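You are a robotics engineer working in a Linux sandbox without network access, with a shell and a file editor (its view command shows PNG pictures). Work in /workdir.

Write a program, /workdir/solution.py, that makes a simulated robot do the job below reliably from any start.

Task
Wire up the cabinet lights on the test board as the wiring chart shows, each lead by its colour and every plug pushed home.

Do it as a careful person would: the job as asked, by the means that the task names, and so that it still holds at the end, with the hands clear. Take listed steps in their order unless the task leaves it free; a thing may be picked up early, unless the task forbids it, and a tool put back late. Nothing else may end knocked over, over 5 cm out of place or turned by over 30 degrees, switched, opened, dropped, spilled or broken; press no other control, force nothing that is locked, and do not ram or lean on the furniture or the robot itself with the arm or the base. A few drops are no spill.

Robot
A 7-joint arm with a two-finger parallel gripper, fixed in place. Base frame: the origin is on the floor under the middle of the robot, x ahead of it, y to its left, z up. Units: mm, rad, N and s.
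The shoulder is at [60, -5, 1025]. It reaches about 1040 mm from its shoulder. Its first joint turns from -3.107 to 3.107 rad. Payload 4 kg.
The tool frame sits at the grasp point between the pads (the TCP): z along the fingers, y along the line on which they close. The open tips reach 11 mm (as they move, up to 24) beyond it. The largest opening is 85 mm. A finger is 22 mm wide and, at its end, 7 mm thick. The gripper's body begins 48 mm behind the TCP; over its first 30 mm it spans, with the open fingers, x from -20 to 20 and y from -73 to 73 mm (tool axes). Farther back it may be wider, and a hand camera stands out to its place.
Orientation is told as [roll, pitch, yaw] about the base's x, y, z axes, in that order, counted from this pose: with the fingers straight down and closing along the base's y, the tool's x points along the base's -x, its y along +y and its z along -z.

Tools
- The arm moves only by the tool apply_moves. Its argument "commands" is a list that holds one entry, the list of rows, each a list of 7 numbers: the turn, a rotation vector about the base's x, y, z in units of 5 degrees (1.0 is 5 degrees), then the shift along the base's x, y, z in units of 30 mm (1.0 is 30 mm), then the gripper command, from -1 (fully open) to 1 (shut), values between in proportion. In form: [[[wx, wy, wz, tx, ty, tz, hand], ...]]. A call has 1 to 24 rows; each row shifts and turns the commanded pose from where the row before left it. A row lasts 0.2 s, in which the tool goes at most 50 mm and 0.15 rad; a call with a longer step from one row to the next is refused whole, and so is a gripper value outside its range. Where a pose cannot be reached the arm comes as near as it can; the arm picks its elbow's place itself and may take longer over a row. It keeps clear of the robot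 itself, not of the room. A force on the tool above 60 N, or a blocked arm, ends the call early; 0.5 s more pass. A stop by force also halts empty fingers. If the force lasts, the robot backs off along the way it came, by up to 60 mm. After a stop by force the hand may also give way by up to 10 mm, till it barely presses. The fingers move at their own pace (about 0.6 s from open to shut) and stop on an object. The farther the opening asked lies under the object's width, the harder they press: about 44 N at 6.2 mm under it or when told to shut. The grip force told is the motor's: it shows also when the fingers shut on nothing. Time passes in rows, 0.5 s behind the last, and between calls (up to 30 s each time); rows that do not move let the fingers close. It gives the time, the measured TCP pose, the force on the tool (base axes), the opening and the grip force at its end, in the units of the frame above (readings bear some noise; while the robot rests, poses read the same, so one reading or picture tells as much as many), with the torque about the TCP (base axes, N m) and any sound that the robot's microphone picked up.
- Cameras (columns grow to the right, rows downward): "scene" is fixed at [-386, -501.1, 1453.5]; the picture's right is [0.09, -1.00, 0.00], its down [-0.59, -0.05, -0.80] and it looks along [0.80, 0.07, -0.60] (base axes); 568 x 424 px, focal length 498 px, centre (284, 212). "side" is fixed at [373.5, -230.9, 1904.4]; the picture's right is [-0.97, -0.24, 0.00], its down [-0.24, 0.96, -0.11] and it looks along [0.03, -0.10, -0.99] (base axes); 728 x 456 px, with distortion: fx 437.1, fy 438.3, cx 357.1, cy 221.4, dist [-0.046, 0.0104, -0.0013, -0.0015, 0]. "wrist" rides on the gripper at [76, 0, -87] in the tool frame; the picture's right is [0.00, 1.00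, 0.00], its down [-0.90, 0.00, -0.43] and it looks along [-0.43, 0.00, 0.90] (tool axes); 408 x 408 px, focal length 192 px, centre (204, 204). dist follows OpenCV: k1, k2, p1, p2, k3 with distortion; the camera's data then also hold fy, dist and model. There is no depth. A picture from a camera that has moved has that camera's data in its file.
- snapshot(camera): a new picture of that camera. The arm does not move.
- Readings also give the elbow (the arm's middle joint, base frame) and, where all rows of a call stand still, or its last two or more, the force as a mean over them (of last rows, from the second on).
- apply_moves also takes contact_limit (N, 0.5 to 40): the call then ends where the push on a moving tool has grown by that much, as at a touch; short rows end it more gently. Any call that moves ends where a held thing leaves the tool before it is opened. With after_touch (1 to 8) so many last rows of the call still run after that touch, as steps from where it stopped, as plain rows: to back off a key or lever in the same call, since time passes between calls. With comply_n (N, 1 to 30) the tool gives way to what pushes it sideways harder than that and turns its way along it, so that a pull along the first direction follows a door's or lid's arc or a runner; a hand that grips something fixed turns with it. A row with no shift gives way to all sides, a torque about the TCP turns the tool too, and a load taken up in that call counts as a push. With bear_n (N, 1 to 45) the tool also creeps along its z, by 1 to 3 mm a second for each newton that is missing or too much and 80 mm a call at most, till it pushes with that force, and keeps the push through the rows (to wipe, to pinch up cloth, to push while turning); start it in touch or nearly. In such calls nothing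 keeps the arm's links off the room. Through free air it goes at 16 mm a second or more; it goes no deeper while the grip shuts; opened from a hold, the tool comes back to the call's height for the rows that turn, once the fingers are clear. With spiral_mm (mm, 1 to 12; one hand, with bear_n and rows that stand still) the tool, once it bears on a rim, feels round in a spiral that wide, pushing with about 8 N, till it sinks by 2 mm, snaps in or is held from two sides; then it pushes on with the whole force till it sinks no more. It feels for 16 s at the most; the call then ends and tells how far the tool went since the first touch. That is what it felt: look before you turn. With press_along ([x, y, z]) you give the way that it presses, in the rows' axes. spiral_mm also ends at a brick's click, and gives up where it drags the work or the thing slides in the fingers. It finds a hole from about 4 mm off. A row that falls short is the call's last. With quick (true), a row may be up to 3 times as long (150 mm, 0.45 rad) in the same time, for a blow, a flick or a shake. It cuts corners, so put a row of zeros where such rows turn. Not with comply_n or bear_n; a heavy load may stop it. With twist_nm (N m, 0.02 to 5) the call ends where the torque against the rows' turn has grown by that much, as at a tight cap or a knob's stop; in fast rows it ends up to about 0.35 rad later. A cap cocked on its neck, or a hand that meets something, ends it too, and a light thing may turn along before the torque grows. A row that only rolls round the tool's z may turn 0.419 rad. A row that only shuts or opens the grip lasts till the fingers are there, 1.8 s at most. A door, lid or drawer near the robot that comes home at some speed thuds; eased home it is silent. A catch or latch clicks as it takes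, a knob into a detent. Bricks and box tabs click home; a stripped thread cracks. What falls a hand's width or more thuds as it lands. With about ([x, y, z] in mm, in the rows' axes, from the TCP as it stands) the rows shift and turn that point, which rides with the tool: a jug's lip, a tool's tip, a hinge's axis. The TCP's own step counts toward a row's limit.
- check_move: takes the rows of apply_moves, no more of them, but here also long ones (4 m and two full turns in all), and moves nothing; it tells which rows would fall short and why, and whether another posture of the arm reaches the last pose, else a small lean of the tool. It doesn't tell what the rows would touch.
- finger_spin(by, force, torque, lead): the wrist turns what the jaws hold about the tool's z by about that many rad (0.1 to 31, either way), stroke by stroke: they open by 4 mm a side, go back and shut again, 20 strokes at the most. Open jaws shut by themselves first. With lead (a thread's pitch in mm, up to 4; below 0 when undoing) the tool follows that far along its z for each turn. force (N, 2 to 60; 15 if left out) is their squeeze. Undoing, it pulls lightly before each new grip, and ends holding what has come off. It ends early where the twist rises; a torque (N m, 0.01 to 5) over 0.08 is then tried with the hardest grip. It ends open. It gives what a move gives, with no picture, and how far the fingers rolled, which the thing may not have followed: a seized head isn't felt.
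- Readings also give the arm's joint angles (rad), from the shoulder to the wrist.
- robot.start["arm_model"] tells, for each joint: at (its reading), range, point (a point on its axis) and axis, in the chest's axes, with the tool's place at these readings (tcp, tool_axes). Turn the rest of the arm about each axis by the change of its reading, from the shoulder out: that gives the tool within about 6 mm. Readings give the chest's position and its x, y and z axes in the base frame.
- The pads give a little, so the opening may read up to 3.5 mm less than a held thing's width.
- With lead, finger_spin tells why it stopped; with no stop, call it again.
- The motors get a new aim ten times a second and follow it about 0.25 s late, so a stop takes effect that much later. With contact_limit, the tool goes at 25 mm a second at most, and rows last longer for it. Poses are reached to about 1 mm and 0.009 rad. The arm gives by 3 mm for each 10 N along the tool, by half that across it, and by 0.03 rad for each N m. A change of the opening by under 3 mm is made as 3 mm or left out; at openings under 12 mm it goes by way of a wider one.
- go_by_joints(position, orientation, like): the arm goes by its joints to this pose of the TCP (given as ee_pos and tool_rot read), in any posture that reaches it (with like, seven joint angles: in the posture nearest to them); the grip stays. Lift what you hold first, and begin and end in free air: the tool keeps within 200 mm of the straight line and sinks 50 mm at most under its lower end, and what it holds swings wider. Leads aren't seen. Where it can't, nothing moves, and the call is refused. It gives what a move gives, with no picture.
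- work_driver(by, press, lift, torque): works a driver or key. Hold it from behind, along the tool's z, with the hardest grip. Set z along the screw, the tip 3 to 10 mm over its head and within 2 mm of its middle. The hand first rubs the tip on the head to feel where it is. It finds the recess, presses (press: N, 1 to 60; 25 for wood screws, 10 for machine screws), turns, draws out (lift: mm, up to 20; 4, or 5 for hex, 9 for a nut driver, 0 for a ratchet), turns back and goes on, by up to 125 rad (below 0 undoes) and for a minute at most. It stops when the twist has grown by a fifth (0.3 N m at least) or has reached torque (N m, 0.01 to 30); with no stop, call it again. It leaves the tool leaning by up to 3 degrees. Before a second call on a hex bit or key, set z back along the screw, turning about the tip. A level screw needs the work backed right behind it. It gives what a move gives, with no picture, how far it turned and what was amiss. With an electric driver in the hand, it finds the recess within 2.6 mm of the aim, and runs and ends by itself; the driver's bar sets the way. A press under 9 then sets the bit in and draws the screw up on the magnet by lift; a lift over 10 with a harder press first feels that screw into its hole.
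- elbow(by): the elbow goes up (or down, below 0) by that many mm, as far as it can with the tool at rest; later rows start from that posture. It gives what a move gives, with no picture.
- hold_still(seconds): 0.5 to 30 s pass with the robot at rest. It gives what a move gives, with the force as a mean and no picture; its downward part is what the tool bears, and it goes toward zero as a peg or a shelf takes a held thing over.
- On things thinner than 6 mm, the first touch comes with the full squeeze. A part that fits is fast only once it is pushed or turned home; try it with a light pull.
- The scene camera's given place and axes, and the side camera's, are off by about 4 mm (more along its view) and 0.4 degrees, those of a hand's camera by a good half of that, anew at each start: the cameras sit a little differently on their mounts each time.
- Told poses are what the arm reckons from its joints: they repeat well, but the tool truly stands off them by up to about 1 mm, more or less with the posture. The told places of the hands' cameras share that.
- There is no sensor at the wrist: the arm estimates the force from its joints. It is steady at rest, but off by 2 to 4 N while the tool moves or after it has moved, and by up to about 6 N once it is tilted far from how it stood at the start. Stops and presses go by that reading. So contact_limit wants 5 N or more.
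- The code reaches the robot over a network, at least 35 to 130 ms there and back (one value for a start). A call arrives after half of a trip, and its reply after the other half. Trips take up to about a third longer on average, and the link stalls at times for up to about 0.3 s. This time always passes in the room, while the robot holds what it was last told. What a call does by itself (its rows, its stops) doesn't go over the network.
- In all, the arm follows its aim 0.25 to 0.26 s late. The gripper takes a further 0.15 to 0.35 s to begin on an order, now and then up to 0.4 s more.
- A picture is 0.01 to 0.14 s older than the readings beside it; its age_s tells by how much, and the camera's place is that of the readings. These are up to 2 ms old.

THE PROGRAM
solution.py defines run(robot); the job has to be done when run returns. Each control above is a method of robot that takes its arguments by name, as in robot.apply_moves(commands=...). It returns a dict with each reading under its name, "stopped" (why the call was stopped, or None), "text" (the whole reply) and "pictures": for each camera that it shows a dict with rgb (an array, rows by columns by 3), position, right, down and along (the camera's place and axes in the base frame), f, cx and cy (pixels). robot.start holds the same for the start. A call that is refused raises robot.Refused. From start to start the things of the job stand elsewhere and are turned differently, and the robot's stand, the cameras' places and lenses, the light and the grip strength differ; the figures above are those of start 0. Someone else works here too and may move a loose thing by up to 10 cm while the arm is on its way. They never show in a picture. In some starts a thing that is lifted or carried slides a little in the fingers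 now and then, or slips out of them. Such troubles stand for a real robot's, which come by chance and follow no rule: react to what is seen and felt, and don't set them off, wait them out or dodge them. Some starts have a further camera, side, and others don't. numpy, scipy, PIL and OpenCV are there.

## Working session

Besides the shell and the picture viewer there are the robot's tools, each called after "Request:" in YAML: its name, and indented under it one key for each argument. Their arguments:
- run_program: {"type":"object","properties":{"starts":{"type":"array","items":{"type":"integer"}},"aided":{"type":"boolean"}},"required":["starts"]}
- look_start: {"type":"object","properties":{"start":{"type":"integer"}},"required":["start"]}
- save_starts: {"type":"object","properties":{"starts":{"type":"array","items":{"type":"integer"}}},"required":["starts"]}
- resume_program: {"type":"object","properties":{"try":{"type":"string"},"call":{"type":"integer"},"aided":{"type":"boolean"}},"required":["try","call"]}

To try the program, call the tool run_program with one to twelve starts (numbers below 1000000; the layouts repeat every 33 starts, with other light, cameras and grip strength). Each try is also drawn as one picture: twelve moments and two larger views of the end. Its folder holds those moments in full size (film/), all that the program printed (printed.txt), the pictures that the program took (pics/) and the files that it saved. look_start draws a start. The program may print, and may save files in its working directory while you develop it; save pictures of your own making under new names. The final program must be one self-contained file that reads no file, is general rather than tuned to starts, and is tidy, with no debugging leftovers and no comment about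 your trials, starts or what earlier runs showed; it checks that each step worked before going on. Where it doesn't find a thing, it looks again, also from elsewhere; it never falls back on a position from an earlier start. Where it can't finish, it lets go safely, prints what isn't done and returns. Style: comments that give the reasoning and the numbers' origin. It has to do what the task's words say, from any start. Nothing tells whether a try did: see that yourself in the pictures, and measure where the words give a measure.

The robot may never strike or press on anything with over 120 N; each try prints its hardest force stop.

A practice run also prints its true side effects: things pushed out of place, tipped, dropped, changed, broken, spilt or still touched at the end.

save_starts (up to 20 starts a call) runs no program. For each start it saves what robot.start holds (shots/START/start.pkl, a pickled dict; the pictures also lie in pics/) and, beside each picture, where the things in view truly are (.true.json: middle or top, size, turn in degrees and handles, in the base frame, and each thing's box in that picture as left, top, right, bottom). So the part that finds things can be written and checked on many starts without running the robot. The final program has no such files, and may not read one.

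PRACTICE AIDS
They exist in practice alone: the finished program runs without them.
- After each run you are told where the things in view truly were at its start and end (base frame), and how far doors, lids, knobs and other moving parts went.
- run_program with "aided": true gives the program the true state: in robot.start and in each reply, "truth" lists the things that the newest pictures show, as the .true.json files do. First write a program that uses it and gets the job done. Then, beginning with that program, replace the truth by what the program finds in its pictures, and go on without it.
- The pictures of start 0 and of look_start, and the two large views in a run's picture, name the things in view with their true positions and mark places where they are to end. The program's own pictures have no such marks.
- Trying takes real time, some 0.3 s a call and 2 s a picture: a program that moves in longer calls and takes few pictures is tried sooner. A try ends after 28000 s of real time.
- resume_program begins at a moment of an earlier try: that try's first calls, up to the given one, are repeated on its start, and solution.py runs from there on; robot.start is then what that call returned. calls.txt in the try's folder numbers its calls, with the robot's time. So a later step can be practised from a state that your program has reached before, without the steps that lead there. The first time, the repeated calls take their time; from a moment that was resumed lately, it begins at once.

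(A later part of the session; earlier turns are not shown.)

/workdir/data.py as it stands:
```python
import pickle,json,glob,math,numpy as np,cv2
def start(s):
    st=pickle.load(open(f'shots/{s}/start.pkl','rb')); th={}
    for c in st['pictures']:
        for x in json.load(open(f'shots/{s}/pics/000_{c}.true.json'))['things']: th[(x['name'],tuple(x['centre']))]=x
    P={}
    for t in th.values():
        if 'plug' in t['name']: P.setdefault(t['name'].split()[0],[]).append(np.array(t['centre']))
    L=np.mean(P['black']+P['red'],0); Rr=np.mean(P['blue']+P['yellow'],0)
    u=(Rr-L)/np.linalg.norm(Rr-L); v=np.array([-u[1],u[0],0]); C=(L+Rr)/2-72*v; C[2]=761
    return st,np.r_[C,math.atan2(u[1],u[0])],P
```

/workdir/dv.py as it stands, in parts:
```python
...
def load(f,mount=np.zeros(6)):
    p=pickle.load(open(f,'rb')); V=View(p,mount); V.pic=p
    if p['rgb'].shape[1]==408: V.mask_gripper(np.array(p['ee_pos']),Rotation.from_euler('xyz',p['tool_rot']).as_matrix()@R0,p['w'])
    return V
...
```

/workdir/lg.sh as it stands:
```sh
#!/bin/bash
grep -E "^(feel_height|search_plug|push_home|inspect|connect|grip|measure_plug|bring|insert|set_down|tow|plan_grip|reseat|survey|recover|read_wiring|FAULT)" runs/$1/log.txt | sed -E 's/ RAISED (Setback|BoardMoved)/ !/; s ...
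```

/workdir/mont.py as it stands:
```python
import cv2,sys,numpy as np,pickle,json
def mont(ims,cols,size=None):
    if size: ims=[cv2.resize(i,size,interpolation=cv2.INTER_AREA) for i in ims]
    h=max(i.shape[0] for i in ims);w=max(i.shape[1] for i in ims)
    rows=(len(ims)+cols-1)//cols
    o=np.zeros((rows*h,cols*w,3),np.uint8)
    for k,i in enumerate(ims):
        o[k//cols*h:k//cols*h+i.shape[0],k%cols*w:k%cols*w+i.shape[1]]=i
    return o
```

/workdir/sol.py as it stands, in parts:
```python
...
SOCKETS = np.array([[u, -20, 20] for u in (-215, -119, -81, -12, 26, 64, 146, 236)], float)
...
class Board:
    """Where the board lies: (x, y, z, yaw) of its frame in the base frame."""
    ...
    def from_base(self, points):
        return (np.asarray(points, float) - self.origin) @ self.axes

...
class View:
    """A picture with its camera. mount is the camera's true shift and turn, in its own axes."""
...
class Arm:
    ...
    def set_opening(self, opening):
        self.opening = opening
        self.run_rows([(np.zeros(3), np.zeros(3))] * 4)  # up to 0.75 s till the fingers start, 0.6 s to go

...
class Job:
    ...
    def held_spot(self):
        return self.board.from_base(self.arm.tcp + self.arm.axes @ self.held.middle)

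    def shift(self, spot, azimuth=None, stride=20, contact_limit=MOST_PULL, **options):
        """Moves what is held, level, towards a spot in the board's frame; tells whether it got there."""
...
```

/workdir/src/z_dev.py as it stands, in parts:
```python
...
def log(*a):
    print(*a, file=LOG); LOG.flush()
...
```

Request:
run_program:
  starts: [39,47,64,40,38,61]
  aided: true

```text
start 39: the program ran to its end; ended at 419 s after 218 calls; force stops 0; side effects: none; picture: runs/014_start39/film.png
truly, at the start (base frame, mm): black lead middle [476.0, 237.0, 763.0]; black plug middle [575.0, 274.0, 767.0], turned -85.0 degrees; black plug middle [580.0, 218.0, 767.0], turned -85.0 degrees; red lead middle [484.0, 148.0, 763.0]; red plug middle [583.0, 184.0, 767.0], turned -85.0 degrees; red plug middle [588.0, 128.0, 767.0], turned -85.0 degrees; blue lead middle [545.0, -590.0, 763.0]; blue plug middle [644.0, -554.0, 767.0], turned -85.0 degrees; blue plug middle [648.0, -609.0, 767.0], turned -85.0 degrees; yellow lead middle [537.0, -500.0, 763.0]; yellow plug middle [636.0, -464.0, 767.0], turned -85.0 degrees; yellow plug middle [641.0, -520.0, 767.0], turned -85.0 degrees; light test board middle [540.0, -174.0, 772.0], turned -85.0 degrees
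truly, at the end (base frame, mm): black lead middle [395.0, -13.0, 760.0]; black plug middle [490.0, 38.0, 781.0], turned -85.0 degrees; black plug middle [497.0, -58.0, 781.0], turned -85.0 degrees; red lead middle [404.0, -139.0, 761.0]; red plug middle [501.0, -96.0, 781.0], turned -85.0 degrees; red plug middle [506.0, -165.0, 781.0], turned -85.0 degrees; blue lead middle [432.0, -314.0, 766.0]; blue plug middle [510.0, -203.0, 781.0], turned -85.0 degrees; blue plug middle [527.0, -411.0, 781.0], turned -86.0 degrees; yellow lead middle [425.0, -287.0, 763.0]; yellow plug middle [519.0, -322.0, 781.0], turned -86.0 degrees; yellow plug middle [513.0, -240.0, 781.0], turned -85.0 degrees; light test board middle [541.0, -174.0, 772.0], turned -85.0 degrees; wiring chart middle [856.0, -47.0, 877.0], turned -91.0 degrees
truly, parts that move: laser bracket slides from 0 (shut) to 160 (open) mm: -0 at the start, -0 to -0 on the way, -0 at the end
sim 419.1 calls 218 pics 54 real 832

start 47: the program ran to its end; ended at 422 s after 214 calls; force stops 0; side effects: none; picture: runs/014_start47/film.png
truly, at the start (base frame, mm): black lead middle [648.0, -107.0, 763.0]; black plug middle [746.0, -146.0, 767.0], turned -127.0 degrees; black plug middle [712.0, -191.0, 767.0], turned -127.0 degrees; red lead middle [593.0, -178.0, 763.0]; red plug middle [692.0, -218.0, 767.0], turned -127.0 degrees; red plug middle [658.0, -262.0, 767.0], turned -127.0 degrees; blue lead middle [145.0, -767.0, 763.0]; blue plug middle [243.0, -806.0, 767.0], turned -127.0 degrees; blue plug middle [209.0, -851.0, 767.0], turned -127.0 degrees; yellow lead middle [199.0, -695.0, 763.0]; yellow plug middle [297.0, -735.0, 767.0], turned -127.0 degrees; yellow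 plug middle [263.0, -779.0, 767.0], turned -127.0 degrees; light test board middle [420.0, -455.0, 772.0], turned -127.0 degrees
truly, at the end (base frame, mm): black lead middle [420.0, -239.0, 762.0]; black plug middle [524.0, -264.0, 781.0], turned -127.0 degrees; black plug middle [466.0, -340.0, 781.0], turned -127.0 degrees; red lead middle [343.0, -338.0, 761.0]; red plug middle [443.0, -370.0, 781.0], turned -127.0 degrees; red plug middle [401.0, -425.0, 781.0], turned -127.0 degrees; blue lead middle [246.0, -487.0, 767.0]; blue plug middle [378.0, -456.0, 781.0], turned -127.0 degrees; blue plug middle [251.0, -622.0, 781.0], turned -128.0 degrees; yellow lead middle [251.0, -458.0, 761.0]; yellow plug middle [355.0, -486.0, 781.0], turned -127.0 degrees; yellow plug middle [305.0, -551.0, 781.0], turned -127.0 degrees; light test board middle [420.0, -455.0, 772.0], turned -127.0 degrees; wiring chart middle [631.0, -645.0, 877.0], turned -137.0 degrees
truly, parts that move: laser bracket slides from 0 (shut) to 160 (open) mm: -0 at the start, -0 to -0 on the way, -0 at the end; laser pole crank turns from 0 (shut) to 2880 (open) degrees: -0 at the start, -0 to -0 on the way, -0 at the end
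sim 422.0 calls 214 pics 54 real 896

start 64: the program ran to its end; ended at 445 s after 228 calls; force stops 0; side effects: none; picture: runs/014_start64/film.png
truly, at the start (base frame, mm): black lead middle [717.0, -111.0, 763.0]; black plug middle [815.0, -152.0, 767.0], turned -128.0 degrees; black plug middle [780.0, -196.0, 767.0], turned -128.0 degrees; red lead middle [661.0, -181.0, 763.0]; red plug middle [759.0, -222.0, 767.0], turned -128.0 degrees; red plug middle [724.0, -266.0, 767.0], turned -128.0 degrees; blue lead middle [202.0, -762.0, 763.0]; blue plug middle [300.0, -803.0, 767.0], turned -128.0 degrees; blue plug middle [265.0, -847.0, 767.0], turned -128.0 degrees; yellow lead middle [258.0, -691.0, 763.0]; yellow plug middle [356.0, -732.0, 767.0], turned -128.0 degrees; yellow plug middle [321.0, -776.0, 767.0], turned -128.0 degrees; light test board middle [484.0, -455.0, 772.0], turned -128.0 degrees
truly, at the end (base frame, mm): black lead middle [487.0, -238.0, 761.0]; black plug middle [591.0, -265.0, 781.0], turned -128.0 degrees; black plug middle [531.0, -341.0, 781.0], turned -128.0 degrees; red lead middle [408.0, -336.0, 761.0]; red plug middle [508.0, -371.0, 781.0], turned -128.0 degrees; red plug middle [465.0, -425.0, 781.0], turned -128.0 degrees; blue lead middle [308.0, -483.0, 766.0]; blue plug middle [441.0, -454.0, 781.0], turned -128.0 degrees; blue plug middle [311.0, -619.0, 781.0], turned -129.0 degrees; yellow lead middle [315.0, -455.0, 761.0]; yellow plug middle [418.0, -484.0, 781.0], turned -128.0 degrees; yellow plug middle [367.0, -549.0, 781.0], turned -128.0 degrees; light test board middle [484.0, -455.0, 772.0], turned -128.0 degrees; wiring chart middle [694.0, -653.0, 877.0],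 turned -131.0 degrees
truly, parts that move: laser bracket slides from 0 (shut) to 160 (open) mm: -0 at the start, -0 to -0 on the way, -0 at the end
sim 444.8 calls 228 pics 56 real 918

start 40: the program ran to its end; ended at 473 s after 246 calls; force stops 0; side effects: none; picture: runs/014_start40/film.png
truly, at the start (base frame, mm): black lead middle [765.0, -52.0, 763.0]; black plug middle [857.0, -104.0, 767.0], turned -135.0 degrees; black plug middle [817.0, -144.0, 767.0], turned -135.0 degrees; red lead middle [701.0, -116.0, 763.0]; red plug middle [793.0, -168.0, 767.0], turned -135.0 degrees; red plug middle [754.0, -208.0, 767.0], turned -135.0 degrees; blue lead middle [179.0, -640.0, 763.0]; blue plug middle [271.0, -692.0, 767.0], turned -135.0 degrees; blue plug middle [231.0, -732.0, 767.0], turned -135.0 degrees; yellow lead middle [242.0, -576.0, 763.0]; yellow plug middle [334.0, -628.0, 767.0], turned -135.0 degrees; yellow plug middle [295.0, -668.0, 767.0], turned -135.0 degrees
truly, at the end (base frame, mm): black lead middle [521.0, -153.0, 761.0]; black plug middle [621.0, -192.0, 781.0], turned -135.0 degrees; black plug middle [554.0, -260.0, 781.0], turned -135.0 degrees; red lead middle [431.0, -241.0, 761.0]; red plug middle [527.0, -286.0, 780.0], turned -135.0 degrees; red plug middle [478.0, -335.0, 781.0], turned -135.0 degrees; blue lead middle [316.0, -376.0, 766.0]; blue plug middle [451.0, -362.0, 781.0], turned -134.0 degrees; blue plug middle [303.0, -511.0, 781.0], turned -135.0 degrees; yellow lead middle [325.0, -348.0, 761.0]; yellow plug middle [424.0, -389.0, 781.0], turned -135.0 degrees; yellow plug middle [367.0, -447.0, 781.0], turned -135.0 degrees; light test board middle [493.0, -367.0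, 772.0], turned -135.0 degrees; wiring chart middle [620.0, -590.0, 877.0], turned -126.0 degrees
truly, parts that move: laser bracket slides from 0 (shut) to 160 (open) mm: -0 at the start, -0 to -0 on the way, -0 at the end
sim 472.8 calls 246 pics 58 real 951

start 38: the program ran to its end; ended at 438 s after 226 calls; force stops 0; side effects: none; picture: runs/014_start38/film.png
truly, at the start (base frame, mm): black lead middle [461.0, 429.0, 763.0]; black plug middle [564.0, 454.0, 767.0], turned -92.0 degrees; black plug middle [562.0, 398.0, 767.0], turned -92.0 degrees; red lead middle [458.0, 339.0, 763.0]; red plug middle [561.0, 364.0, 767.0], turned -92.0 degrees; red plug middle [559.0, 308.0, 767.0], turned -92.0 degrees; blue lead middle [434.0, -400.0, 763.0]; blue plug middle [536.0, -375.0, 767.0], turned -92.0 degrees; blue plug middle [534.0, -431.0, 767.0], turned -92.0 degrees; yellow lead middle [436.0, -310.0, 763.0]; yellow plug middle [539.0, -285.0, 767.0], turned -92.0 degrees; yellow plug middle [537.0, -341.0, 767.0], turned -92.0 degrees
truly, at the end (base frame, mm): black lead middle [352.0, 190.0, 761.0]; black plug middle [451.0, 230.0, 781.0], turned -92.0 degrees; black plug middle [448.0, 134.0, 781.0], turned -92.0 degrees; red lead middle [346.0, 64.0, 760.0]; red plug middle [447.0, 96.0, 781.0], turned -92.0 degrees; red plug middle [445.0, 27.0, 781.0], turned -92.0 degrees; blue lead middle [353.0, -113.0, 766.0]; blue plug middle [443.0, -11.0, 781.0], turned -91.0 degrees; blue plug middle [436.0, -221.0, 781.0], turned -93.0 degrees; yellow lead middle [342.0, -87.0, 760.0]; yellow plug middle [442.0, -49.0, 781.0], turned -92.0 degrees; yellow plug middle [439.0, -131.0, 781.0], turned -92.0 degrees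; light test board middle [477.0, 14.0, 772.0], turned -92.0 degrees; wiring chart middle [781.0, 80.0, 877.0], turned -106.0 degrees
sim 437.9 calls 226 pics 54 real 892

start 61: the program ran to its end; ended at 450 s after 237 calls; force stops 0; side effects: none; picture: runs/014_start61/film.png
truly, at the start (base frame, mm): black lead middle [635.0, -152.0, 763.0]; black plug middle [726.0, -205.0, 767.0], turned -136.0 degrees; black plug middle [686.0, -244.0, 767.0], turned -136.0 degrees; red lead middle [570.0, -215.0, 763.0]; red plug middle [662.0, -268.0, 767.0], turned -136.0 degrees; red plug middle [622.0, -307.0, 767.0], turned -136.0 degrees; blue lead middle [42.0, -734.0, 763.0]; blue plug middle [134.0, -787.0, 767.0], turned -136.0 degrees; blue plug middle [94.0, -826.0, 767.0], turned -136.0 degrees; yellow lead middle [107.0, -670.0, 763.0]; yellow plug middle [198.0, -723.0, 767.0], turned -136.0 degrees; yellow plug middle [158.0, -763.0, 767.0], turned -136.0 degrees
truly, at the end (base frame, mm): black lead middle [390.0, -250.0, 761.0]; black plug middle [490.0, -290.0, 781.0], turned -135.0 degrees; black plug middle [421.0, -357.0, 781.0], turned -135.0 degrees; red lead middle [299.0, -337.0, 760.0]; red plug middle [394.0, -384.0, 781.0], turned -135.0 degrees; red plug middle [345.0, -432.0, 781.0], turned -136.0 degrees; blue lead middle [182.0, -471.0, 766.0]; blue plug middle [318.0, -459.0, 781.0], turned -135.0 degrees; blue plug middle [168.0, -606.0, 781.0], turned -136.0 degrees; yellow lead middle [192.0, -444.0, 760.0]; yellow plug middle [291.0, -485.0, 781.0], turned -135.0 degrees; yellow plug middle [232.0, -543.0, 781.0], turned -136.0 degrees; light test board middle [360.0, -464.0, 772.0], turned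 -136.0 degrees; wiring chart middle [644.0, -612.0, 877.0], turned -131.0 degrees
sim 449.8 calls 237 pics 56 real 891
```

```bash
cd /workdir && cat > ev.py <<'E'
from dv import *
import sys
for d in sorted(glob.glob(sys.argv[1])):
    s=int(d.split('start')[1]); B0=Board(start(s%33)[1]); last={}; bc=None
    for f in sorted(glob.glob(d+'/*.pkl'))[-9:]:
        p=pickle.load(open(f,'rb'))
        for t in p.get('truth') or []:
            if 'test board' in t['name']: bc=B0.from_base(t['centre'])
            if 'plug' in t['name']:
                q=B0.from_base(t['centre']); last[int(np.abs(SOCKETS[:,0]-q[0]).argmin())]=(t['name'][:3],q)
    print(s,'board',None if bc is None else bc[:2].round(1),' '.join('%s%.1f'%(last[k][0],last[k][1][1]+33) for k in sorted(last)))
E
python3 ev.py 'runs/01[34]_*'; for s in 39 47 64 40 38 61; do echo "== $s go_by $(grep -c go_by runs/014_start$s/log.txt)"; ./lg.sh 014_start$s 70 | sed -E 's/ 6\. \]/]/; s/(yel|blu|red|bla)[a-z]* /\1/' | tr '\n' ' ' | cut -c1-520; echo; done; echo; grep -h -B1 "^measure_plug" runs/014_*/log.txt | grep fit_plug | sed -E 's/.* ([-0-9.]+) *\] az.* dip(-?[0-9]+) m([0-9.]+).*err(\[.*\]).*/\1,\2,\3/' | tr '\n' ' '
```

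```text
33 board [-0.2  0.5] bla0.2 bla0.8 red0.2 red0.4 blu0.6 yel0.0 yel0.5 blu0.2
45 board [-0.1  2.2] bla2.3 bla1.9 red1.8 red1.3 blu2.0 yel1.9 yel1.4 blu1.4
56 board [0.1 0.9] bla0.4 bla-0.0 red0.6 red0.7 blu0.3 yel0.9 yel0.2 blu0.6
62 board [0.1 1.4] bla1.2 bla0.1 red1.2 red0.8 blu0.5 yel0.9 yel0.9 blu1.4
38 board [-0.1 -0. ] bla-0.3 bla-0.1 red0.2 red0.5 blu-0.2 yel0.1 yel-0.1 blu-0.1
39 board [0.3 0.9] bla0.4 bla-0.5 red0.4 red-0.3 blu0.6 yel0.5 yel-0.2 blu0.5
40 board [-0.1 -0.1] bla-0.1 bla0.5 red-0.2 red-0.3 blu-0.4 yel-0.5 yel0.1 blu0.0
47 board [ 0.3 -0.1] bla-0.3 bla-0.3 red-0.4 red-0.4 blu0.1 yel0.0 yel-0.3 blu-0.2
61 board [-0.3  0.3] bla0.3 bla-0.3 red0.1 red-0.0 blu0.3 yel-0.1 yel-0.0 blu0.0
64 board [-0.3  0.8] bla-0.4 bla-0.2 red0.4 red0.2 blu-0.6 yel0.1 yel0.5 blu0.1
== 39 go_by 1
feel_height -> 761.45 yel[353.1 69.3] az-0 m0.79)| push 1.02 yel[ 157.3 -119.] az-79 m0.90)| push 1.22 blu[387.5 71.8] az-1 m0.77)| push -1.07 blu[275.8 -69.1] az-58 m0.86)| push -0.65 red[-297.8 69.8] az-1 m0.81)| push 0.38 red[-194.1 -78.4] az56 m0.89)| push 0.82 bla[-387.8 70.7] az-1 m0.77)| push 0.66 bla[-310.3 -54.9] az49 m0.78)| push 0.79| 

== 47 go_by 1
feel_height -> 760.7 yel[297.5 69.3] az-1 m0.77)| push 1.15 yel[218.3 -74.] az-48 m0.88)| push 0.69 blu[387.1 71.8] az-2 m0.73)| push -0.31 blu[273.1 -69.4] az-58 m0.82)| push 0.16 red[-297.7 70.7] az-1 m0.86)| push 0.83 red[-193.9 -78.7] az55 m0.90)| push 0.12 bla[-388. 70.9] az0 m0.77)| push -0.23 bla[-311.2 -54.1] az50 m0.77)| push 1.52| 

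== 64 go_by 1
feel_height -> 761.2 yel[297.5 68.7] az-1 m0.75)| push 1.62 yel[217.2 -73.3] az-48 m0.90)| push 1.18 blu[387.2 72.5] az-2 m0.74)| push 0.4 blu[274.1 -68.5] az-58 m0.83)| push 0.09 red[-298. 69.7] az-0 m0.83)| push 1.2 red[-194.6 -78.8] az55 m0.91)| push 0.95 bla[-387.9 70.3] az-1 m0.77)| push 0.74 bla[-314. -55. 6.] az50 m0.78)| push 1.03| 

== 40 go_by 1
feel_height -> 760.9 yel[297. 68.5] az-1 m0.87)| push 4.99| push 0.71|reseat -> None yel[217.3 -70.6] az-46 m0.90)| push 1.15 blu[388. 70.1] az-1 m0.80)| push 0.76 blu[274.7 -65.1] az-58 m0.84)| push 0.6 red[-297.9 70.2] az-1 m0.81)| push -0.0039 red[-194.3 -80.9] az55 m0.91)| push -0.39 bla[-387.7 71.6] az1 m0.76)| push 2.1 bla[-309.2 -59.1] az51 m0.79)| push 1.02| 

== 38 go_by 1
feel_height -> 761.5 yel[297.5 68.8] az-1 m0.89)| push 0.86 yel[216.6 -72.4] az-50 m0.90)| push 0.86 blu[387.1 69.9] az-1 m0.74)| push -0.39 blu[273.9 -67.6] az-58 m0.81)| push -0.16 red[-297.9 69.9] az-0 m0.83)| push 0.51 red[-194.7 -79.7] az56 m0.91)| push 0.58 bla[-387.9 70.3] az-1 m0.80)| push 0.56 bla[-311.3 -57.2] az49 m0.78)| push 0.29| 

== 61 go_by 1
feel_height -> 760.45 yel[297.8 68.6] az-1 m0.80)| push 0.85 yel[218.9 -73.3] az-48 m0.89)| push 1.21 blu[386.6 71.7] az-1 m0.77)| push -1.34 blu[273.5 -69.9] az-58 m0.83)| push -0.14 red[-298.2 70.] az0 m0.88)| push -0.32 red[-195.3 -79.2] az56 m0.91)| push 0.83 bla[-388.3 70.6] az-1 m0.79)| push 4.84| push -0.15|reseat -> None bla[-316.6 -57.5] az50 m0.77)| push 0.87| 


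4.2,2,0.89 4.3,1,0.90 4.9,3,0.82 4.,2,0.84 4.7,-1,0.89 4.9,1,0.86 5.9,-3,0.82 5.6,3,0.71 4.7,1,0.88 4.5,1,0.88 5.,1,0.83 3.9,1,0.87 4.6,-2,0.88 4.4,1,0.84 6.3,-3,0.81 6.5,-1,0.71 5.3,1,0.87 3.5,1,0.89 4.4,1,0.85 4.7,1,0.87 3.5,-1,0.86 4.,0,0.86 6.2,-4,0.78 8.1,-1,0.72 5.3,-1,0.90 4.3,-1,0.88 4.1,2,0.81 4.3,2,0.84 4.5,-3,0.91 5.9,0,0.88 4.6,-3,0.79 6.7,1,0.72 4.5,0,0.89 2.7,0,0.89 5.4,2,0.83 3.7,1,0.86 4.1,-1,0.89 3.9,-0,0.86 8.7,-2,0.81 6.5,0,0.71 4.6,-0,0.90 4.3,-0,0.89 4.7,1,0.83 4.5,2,0.85 5.4,-2,0.89 5.2,1,0.87 6.2,-3,0.80 5.4,1,0.72 
```

View /workdir/runs/014_start64/film.png

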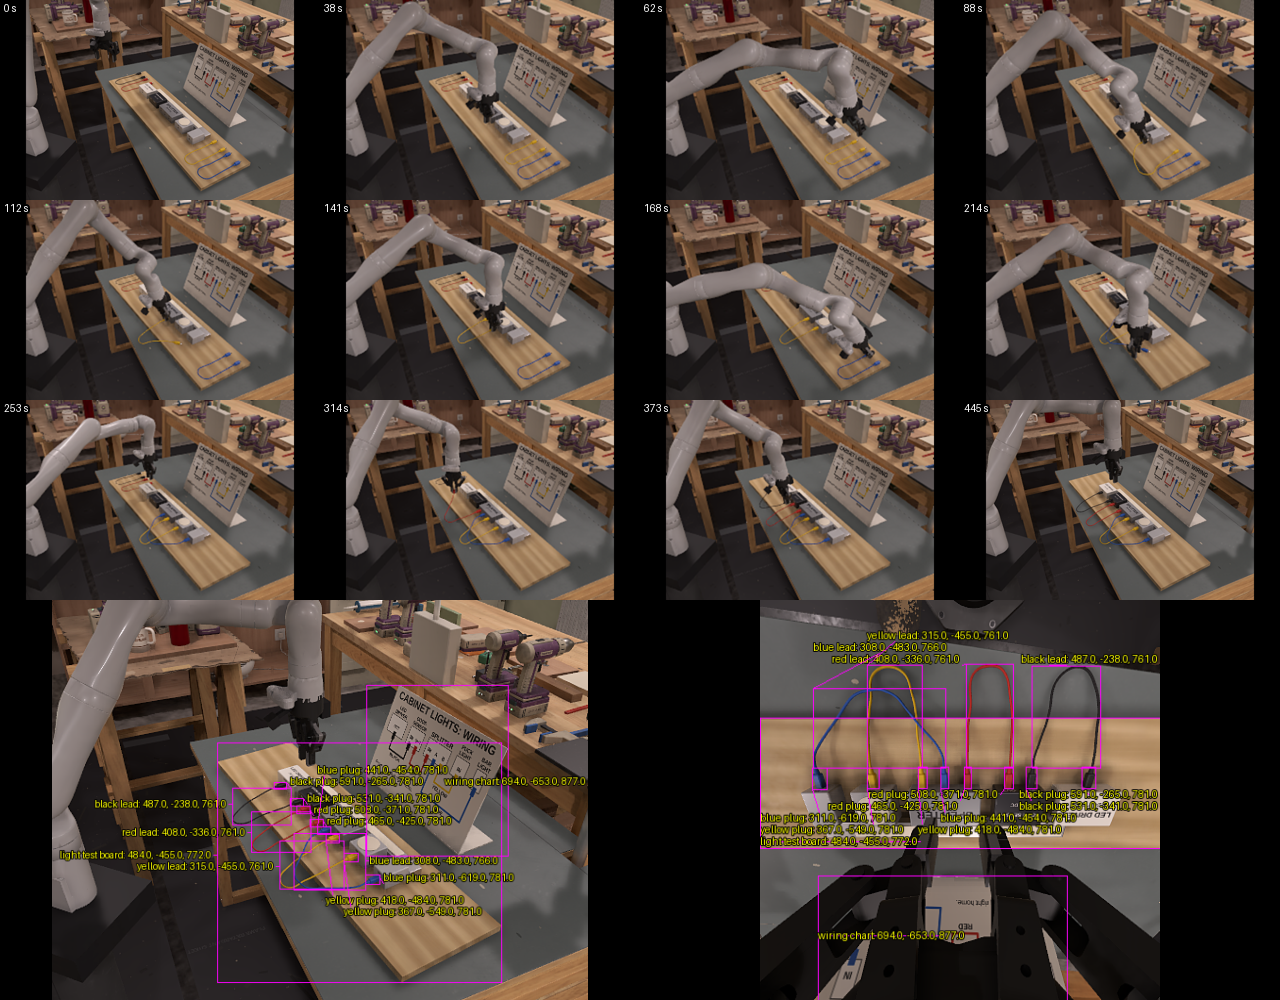

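```bash
cd /workdir && grep -m1 -B1 "^search_plug" runs/014_start39/log.txt | cut -c1-260; grep -h -B1 "^search_plug" runs/01[34]_*/log.txt | grep "^loose" | grep -oE "Plug\(\[[^]]*\] az-?[0-9]+ dip-?0 m[0-9.]+" | sed -E 's/Plug\(\[ *(-?[0-9]+)\.[0-9]* +(-?[0-9]+)[^]]*\].* m/\1 \2 /' | awk '$2>60{k=int(($1+($1>0?5:-5))/10); a[k]=a[k]" "$3} END{for(k in a) print k":"a[k]}'
cat > src/z_fault.py <<'E'
# ======== fault injection (dev only) ========
def _inject():
    rng = [None]; count = {'drop': 0, 'slide': 0, 'board': 0}
    def R():
        if rng[0] is None: rng[0] = np.random.default_rng(int(abs(SPY[0].start['pictures']['scene']['rgb'].sum())) % 100000)
        return rng[0]
    _carry = Job.carry
    def carry(s, spot, azimuth=None, **o):
        if count['drop'] < FAULTS.get('drop', 0) and R().random() < 0.12:
            count['drop'] += 1; f = R().random(); here = s.held_spot
            s.shift(here + f * (np.array(spot) - here), azimuth, **o)
            log('FAULT drop at', s.held_spot.round())
            s.arm.set_opening(24); s.arm.set_opening(0)
        return _carry(s, spot, azimuth, **o)
    Job.carry = carry
    _ins = Job.insert
    def insert(s, k):
        if count['slide'] < FAULTS.get('slide', 0) and R().random() < 0.4:
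            count['slide'] += 1; d = R().uniform(-1, 1, 3) * [5, 0.15, 6]
            log('FAULT slide', d.round(2)); s.held = s.held._replace(middle=s.held.middle + [d[0], 0, d[2]], lean=s.held.lean + d[1])
        return _ins(s, k)
    Job.insert = insert
    _con = Job.connect
    def connect(s, k):
        if count['board'] < FAULTS.get('board', 0) and R().random() < 0.25:
            count['board'] += 1; d = R().uniform(-1, 1, 4) * [70, 70, 0, 0.08]
            log('FAULT board', d.round(2)); s.board = Board(s.board.pose + d)
        return _con(s, k)
    Job.connect = connect
    if FAULTS.get('blind'):
        _v = View.__init__
        def vi(s, picture, *a):
            if picture['rgb'].shape[1] != 408: picture = dict(picture, rgb=picture['rgb'] * 0 + 90)
            _v(s, picture, *a)
        View.__init__ = vi
E
cat > build.sh <<'E'
#!/bin/bash
cd /workdir; cat src/[a-y]_*.py > sol.py
if [ "$1" = dev ]; then cat sol.py src/z_dev.py > solution.py; fi
if [ "$1" = fault ]; then cat sol.py src/z_dev.py src/z_fault.py > solution.py; echo "FAULTS = $2; _inject()" >> solution.py; fi
if [ "$1" = final ]; then cp sol.py solution.py; fi
E
./build.sh fault "dict(drop=3, slide=2, board=1, blind=1)"; python3 -c "import solution"
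```

```text
loose_plugs  -> (Plug([353.1  69.3   6. ] az-0 dip0 m0.79) err[-1.9  0.4  0.9] -1 tilt90, Plug([297.6  67.4   6. ] az-1 dip0 m0.60) err[-3.5 -0.4  0.9] -1 tilt90)
search_plug (yellow) -> Plug([353.1  69.3   6. ] az-0 dip0 m0.79) err[-1.9  0.4  0.9] -1 tilt90
-44: 0.69 0.70 0.68 0.77 0.76 0.75 0.72 0.73 0.74
-30: 0.83 0.81 0.81 0.86 0.88 0.83
-35: 0.81 0.83 0.85 0.83 0.80 0.88 0.86 0.88
-45: 0.70
-56: 0.66
-36: 0.80
-58: 0.60
-39: 0.80 0.77 0.76 0.77 0.79 0.77
30: 0.72 0.88 0.87 0.80 0.89 0.60 0.87 0.77 0.80 0.75
35: 0.83 0.86 0.87 0.86 0.88 0.79 0.87 0.87 0.88 0.87
39: 0.74 0.77 0.80 0.73 0.77 0.74
44: 0.77 0.69 0.72 0.71 0.74 0.78 0.72 0.73 0.72
```

Request:
run_program:
  starts: [34,35,36,42]
  aided: true

```text
start 34: the program ran to its end; ended at 635 s after 336 calls; force stops 0; side effects: none; picture: runs/015_start34/film.png
truly, at the start (base frame, mm): black lead middle [716.0, -143.0, 763.0]; black plug middle [805.0, -201.0, 767.0], turned -139.0 degrees; black plug middle [763.0, -238.0, 767.0], turned -139.0 degrees; red lead middle [649.0, -202.0, 763.0]; red plug middle [737.0, -261.0, 767.0], turned -139.0 degrees; red plug middle [695.0, -297.0, 767.0], turned -139.0 degrees; blue lead middle [93.0, -691.0, 763.0]; blue plug middle [181.0, -749.0, 767.0], turned -139.0 degrees; blue plug middle [139.0, -786.0, 767.0], turned -139.0 degrees; yellow lead middle [160.0, -631.0, 763.0]; yellow plug middle [249.0, -689.0, 767.0], turned -139.0 degrees; yellow plug middle [207.0, -726.0, 767.0], turned -139.0 degrees; light test board middle [425.0, -440.0, 772.0], turned -139.0 degrees
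truly, at the end (base frame, mm): black lead middle [467.0, -229.0, 762.0]; black plug middle [565.0, -274.0, 781.0], turned -138.0 degrees; black plug middle [493.0, -337.0, 782.0], turned -138.0 degrees; red lead middle [372.0, -312.0, 761.0]; red plug middle [464.0, -363.0, 781.0], turned -136.0 degrees; red plug middle [413.0, -409.0, 781.0], turned -138.0 degrees; blue lead middle [248.0, -439.0, 766.0]; blue plug middle [384.0, -434.0, 781.0], turned -138.0 degrees; blue plug middle [227.0, -573.0, 781.0], turned -139.0 degrees; yellow lead middle [259.0, -411.0, 761.0]; yellow plug middle [356.0, -459.0, 781.0], turned -138.0 degrees; yellow plug middle [294.0, -513.0, 780.0], turned -139.0 degrees; light test board middle [426.0, -442.0, 772.0], turned -138.0 degrees; wiring chart middle [657.0, -610.0, 877.0], turned -126.0 degrees
red plug, splitter IN: the board isn't where it was
red plug, sensor OUT: the lead slipped out of the fingers
red plug, sensor OUT: the lead slipped out of the fingers
black plug, sensor IN: the lead slipped out of the fingers
sim 635.0 calls 336 pics 82 real 1345

start 35: the program ran to its end; ended at 595 s after 318 calls; force stops 0; side effects: none; picture: runs/015_start35/film.png
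truly, at the start (base frame, mm): black lead middle [628.0, -32.0, 763.0]; black plug middle [725.0, -75.0, 767.0], turned -129.0 degrees; black plug middle [690.0, -118.0, 767.0], turned -129.0 degrees; red lead middle [571.0, -102.0, 763.0]; red plug middle [668.0, -144.0, 767.0], turned -129.0 degrees; red plug middle [633.0, -188.0, 767.0], turned -129.0 degrees; blue lead middle [105.0, -677.0, 763.0]; blue plug middle [202.0, -719.0, 767.0], turned -129.0 degrees; blue plug middle [166.0, -762.0, 767.0], turned -129.0 degrees; yellow lead middle [162.0, -607.0, 763.0]; yellow plug middle [258.0, -649.0, 767.0], turned -129.0 degrees; yellow plug middle [223.0, -693.0, 767.0], turned -129.0 degrees; light test board middle [390.0, -373.0, 772.0], turned -129.0 degrees; wiring chart middle [626.0, -503.0, 877.0], turned -133.0 degrees
truly, at the end (base frame, mm): black lead middle [397.0, -157.0, 760.0]; black plug middle [500.0, -186.0, 781.0], turned -129.0 degrees; black plug middle [439.0, -260.0, 781.0], turned -129.0 degrees; red lead middle [316.0, -254.0, 761.0]; red plug middle [415.0, -290.0, 781.0], turned -129.0 degrees; red plug middle [372.0, -343.0, 781.0], turned -129.0 degrees; blue lead middle [215.0, -399.0, 767.0]; blue plug middle [348.0, -373.0, 781.0], turned -129.0 degrees; blue plug middle [216.0, -536.0, 781.0], turned -130.0 degrees; yellow lead middle [220.0, -372.0, 761.0]; yellow plug middle [324.0, -402.0, 781.0], turned -129.0 degrees; yellow plug middle [272.0, -466.0, 781.0], turned -128.0 degrees; light test board middle [390.0, -373.0, 772.0], turned -129.0 degrees; wiring chart middle [626.0, -503.0, 877.0], turned -133.0 degrees
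truly, parts that move: laser bracket slides from 0 (shut) to 160 (open) mm: -0 at the start, -0 to -0 on the way, -0 at the end
yellow plug, splitter B: the lead slipped out of the fingers
yellow plug, splitter B: the lead slipped out of the fingers
yellow plug, splitter B: the lead slipped out of the fingers
blue plug, bar light IN: the board isn't where it was
sim 594.6 calls 318 pics 84 real 1228

start 36: the program ran to its end; ended at 40 s after 20 calls; force stops 0; side effects: none; picture: runs/015_start36/film.png
truly, at the start (base frame, mm): black lead middle [34.0, 632.0, 763.0]; black plug middle [82.0, 726.0, 767.0], turned -42.0 degrees; black plug middle [123.0, 688.0, 767.0], turned -42.0 degrees; red lead middle [100.0, 571.0, 763.0]; red plug middle [148.0, 665.0, 767.0], turned -42.0 degrees; red plug middle [190.0, 628.0, 767.0], turned -42.0 degrees; blue lead middle [648.0, 73.0, 763.0]; blue plug middle [696.0, 168.0, 767.0], turned -42.0 degrees; blue plug middle [737.0, 130.0, 767.0], turned -42.0 degrees; yellow lead middle [581.0, 134.0, 763.0]; yellow plug middle [629.0, 228.0, 767.0], turned -42.0 degrees; yellow plug middle [670.0, 190.0, 767.0], turned -42.0 degrees
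truly, at the end (base frame, mm): black lead middle [34.0, 632.0, 763.0]; black plug middle [82.0, 726.0, 767.0], turned -42.0 degrees; black plug middle [123.0, 688.0, 767.0], turned -42.0 degrees; red lead middle [100.0, 571.0, 763.0]; red plug middle [148.0, 665.0, 767.0], turned -42.0 degrees; red plug middle [190.0, 628.0, 767.0], turned -42.0 degrees; blue lead middle [648.0, 73.0, 763.0]; blue plug middle [696.0, 168.0, 767.0], turned -42.0 degrees; blue plug middle [737.0, 130.0, 767.0], turned -42.0 degrees; yellow lead middle [581.0, 134.0, 763.0]; yellow plug middle [629.0, 228.0, 767.0], turned -42.0 degrees; yellow plug middle [670.0, 190.0, 767.0], turned -42.0 degrees
Stopped: the wrist can't be turned over
Not done: the plug for driver OUT
Not done: the plug for sensor IN
Not done: the plug for sensor OUT
Not done: the plug for splitter IN
Not done: the plug for splitter A
Not done: the plug for splitter B
Not done: the plug for puck light IN
Not done: the plug for bar light IN
sim 39.4 calls 20 pics 8 real 53

start 42: the program ran to its end; ended at 656 s after 353 calls; force stops 0; side effects: none; picture: runs/015_start42/film.png
truly, at the start (base frame, mm): black lead middle [460.0, 390.0, 763.0]; black plug middle [562.0, 417.0, 767.0], turned -90.0 degrees; black plug middle [562.0, 361.0, 767.0], turned -90.0 degrees; red lead middle [460.0, 300.0, 763.0]; red plug middle [562.0, 327.0, 767.0], turned -90.0 degrees; red plug middle [562.0, 271.0, 767.0], turned -90.0 degrees; blue lead middle [458.0, -440.0, 763.0]; blue plug middle [560.0, -413.0, 767.0], turned -90.0 degrees; blue plug middle [559.0, -469.0, 767.0], turned -90.0 degrees; yellow lead middle [458.0, -350.0, 763.0]; yellow plug middle [560.0, -323.0, 767.0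], turned -90.0 degrees; yellow plug middle [560.0, -379.0, 767.0], turned -90.0 degrees
truly, at the end (base frame, mm): black lead middle [361.0, 146.0, 761.0]; black plug middle [459.0, 189.0, 781.0], turned -89.0 degrees; black plug middle [460.0, 93.0, 781.0], turned -89.0 degrees; red lead middle [361.0, 19.0, 761.0]; red plug middle [460.0, 55.0, 781.0], turned -89.0 degrees; red plug middle [461.0, -14.0, 781.0], turned -89.0 degrees; blue lead middle [376.0, -157.0, 767.0]; blue plug middle [461.0, -52.0, 781.0], turned -89.0 degrees; blue plug middle [463.0, -262.0, 781.0], turned -90.0 degrees; yellow lead middle [362.0, -132.0, 761.0]; yellow plug middle [462.0, -90.0, 781.0], turned -89.0 degrees; yellow plug middle [461.0, -172.0, 780.0], turned -90.0 degrees; light test board middle [494.0, -26.0, 772.0], turned -89.0 degrees; wiring chart middle [776.0, -21.0, 877.0], turned -83.0 degrees
yellow plug, splitter B: the lead slipped out of the fingers
yellow plug, splitter B: the plug doesn't enter its socket
blue plug, splitter A: the lead slipped out of the fingers
blue plug, bar light IN: the board isn't where it was
blue plug, bar light IN: the plug isn't in its socket
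sim 656.2 calls 353 pics 84 real 1402
```

```bash
cd /workdir && ./build.sh dev && wc -l src/*.py solution.py && ls runs | tail -20 && cat build.sh lg.sh
```

```text
    86 src/a_model.py
    98 src/b_view.py
   180 src/c_board.py
   171 src/d_plug.py
    44 src/e_chart.py
   135 src/f_arm.py
   528 src/g_job.py
    78 src/z_dev.py
    35 src/z_fault.py
  1320 solution.py
  2675 total
012_start12
012_start20
012_start21
012_start22
012_start23
012_start31
013_start33
013_start45
013_start56
013_start62
014_start38
014_start39
014_start40
014_start47
014_start61
014_start64
015_start34
015_start35
015_start36
015_start42
#!/bin/bash
cd /workdir; cat src/[a-y]_*.py > sol.py
if [ "$1" = dev ]; then cat sol.py src/z_dev.py > solution.py; fi
if [ "$1" = fault ]; then cat sol.py src/z_dev.py src/z_fault.py > solution.py; echo "FAULTS = $2; _inject()" >> solution.py; fi
if [ "$1" = final ]; then cp sol.py solution.py; fi
#!/bin/bash
grep -E "^(feel_height|search_plug|push_home|inspect|connect|grip|measure_plug|bring|insert|set_down|tow|plan_grip|reseat|survey|recover|read_wiring|FAULT)" runs/$1/log.txt | sed -E 's/ RAISED (Setback|BoardMoved)/ !/; s/ dip-?0 / /g; s/ tilt90//g; s/ +/ /g; s/Plug\(//g' | grep -E "^(search_plug|push_home|tow|reseat|feel|FAULT)| !|^plan_grip.*None" | sed -E 's/^search_plug \((\w+)\) ->/\1/; s/ err\[.*//; s/^push_home ->/ push/' | cut -c1-${2:-110} | tr '\n' '|' | sed -E 's/\|(yellow|blue|red|black)/\n\1/g'; echo
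```

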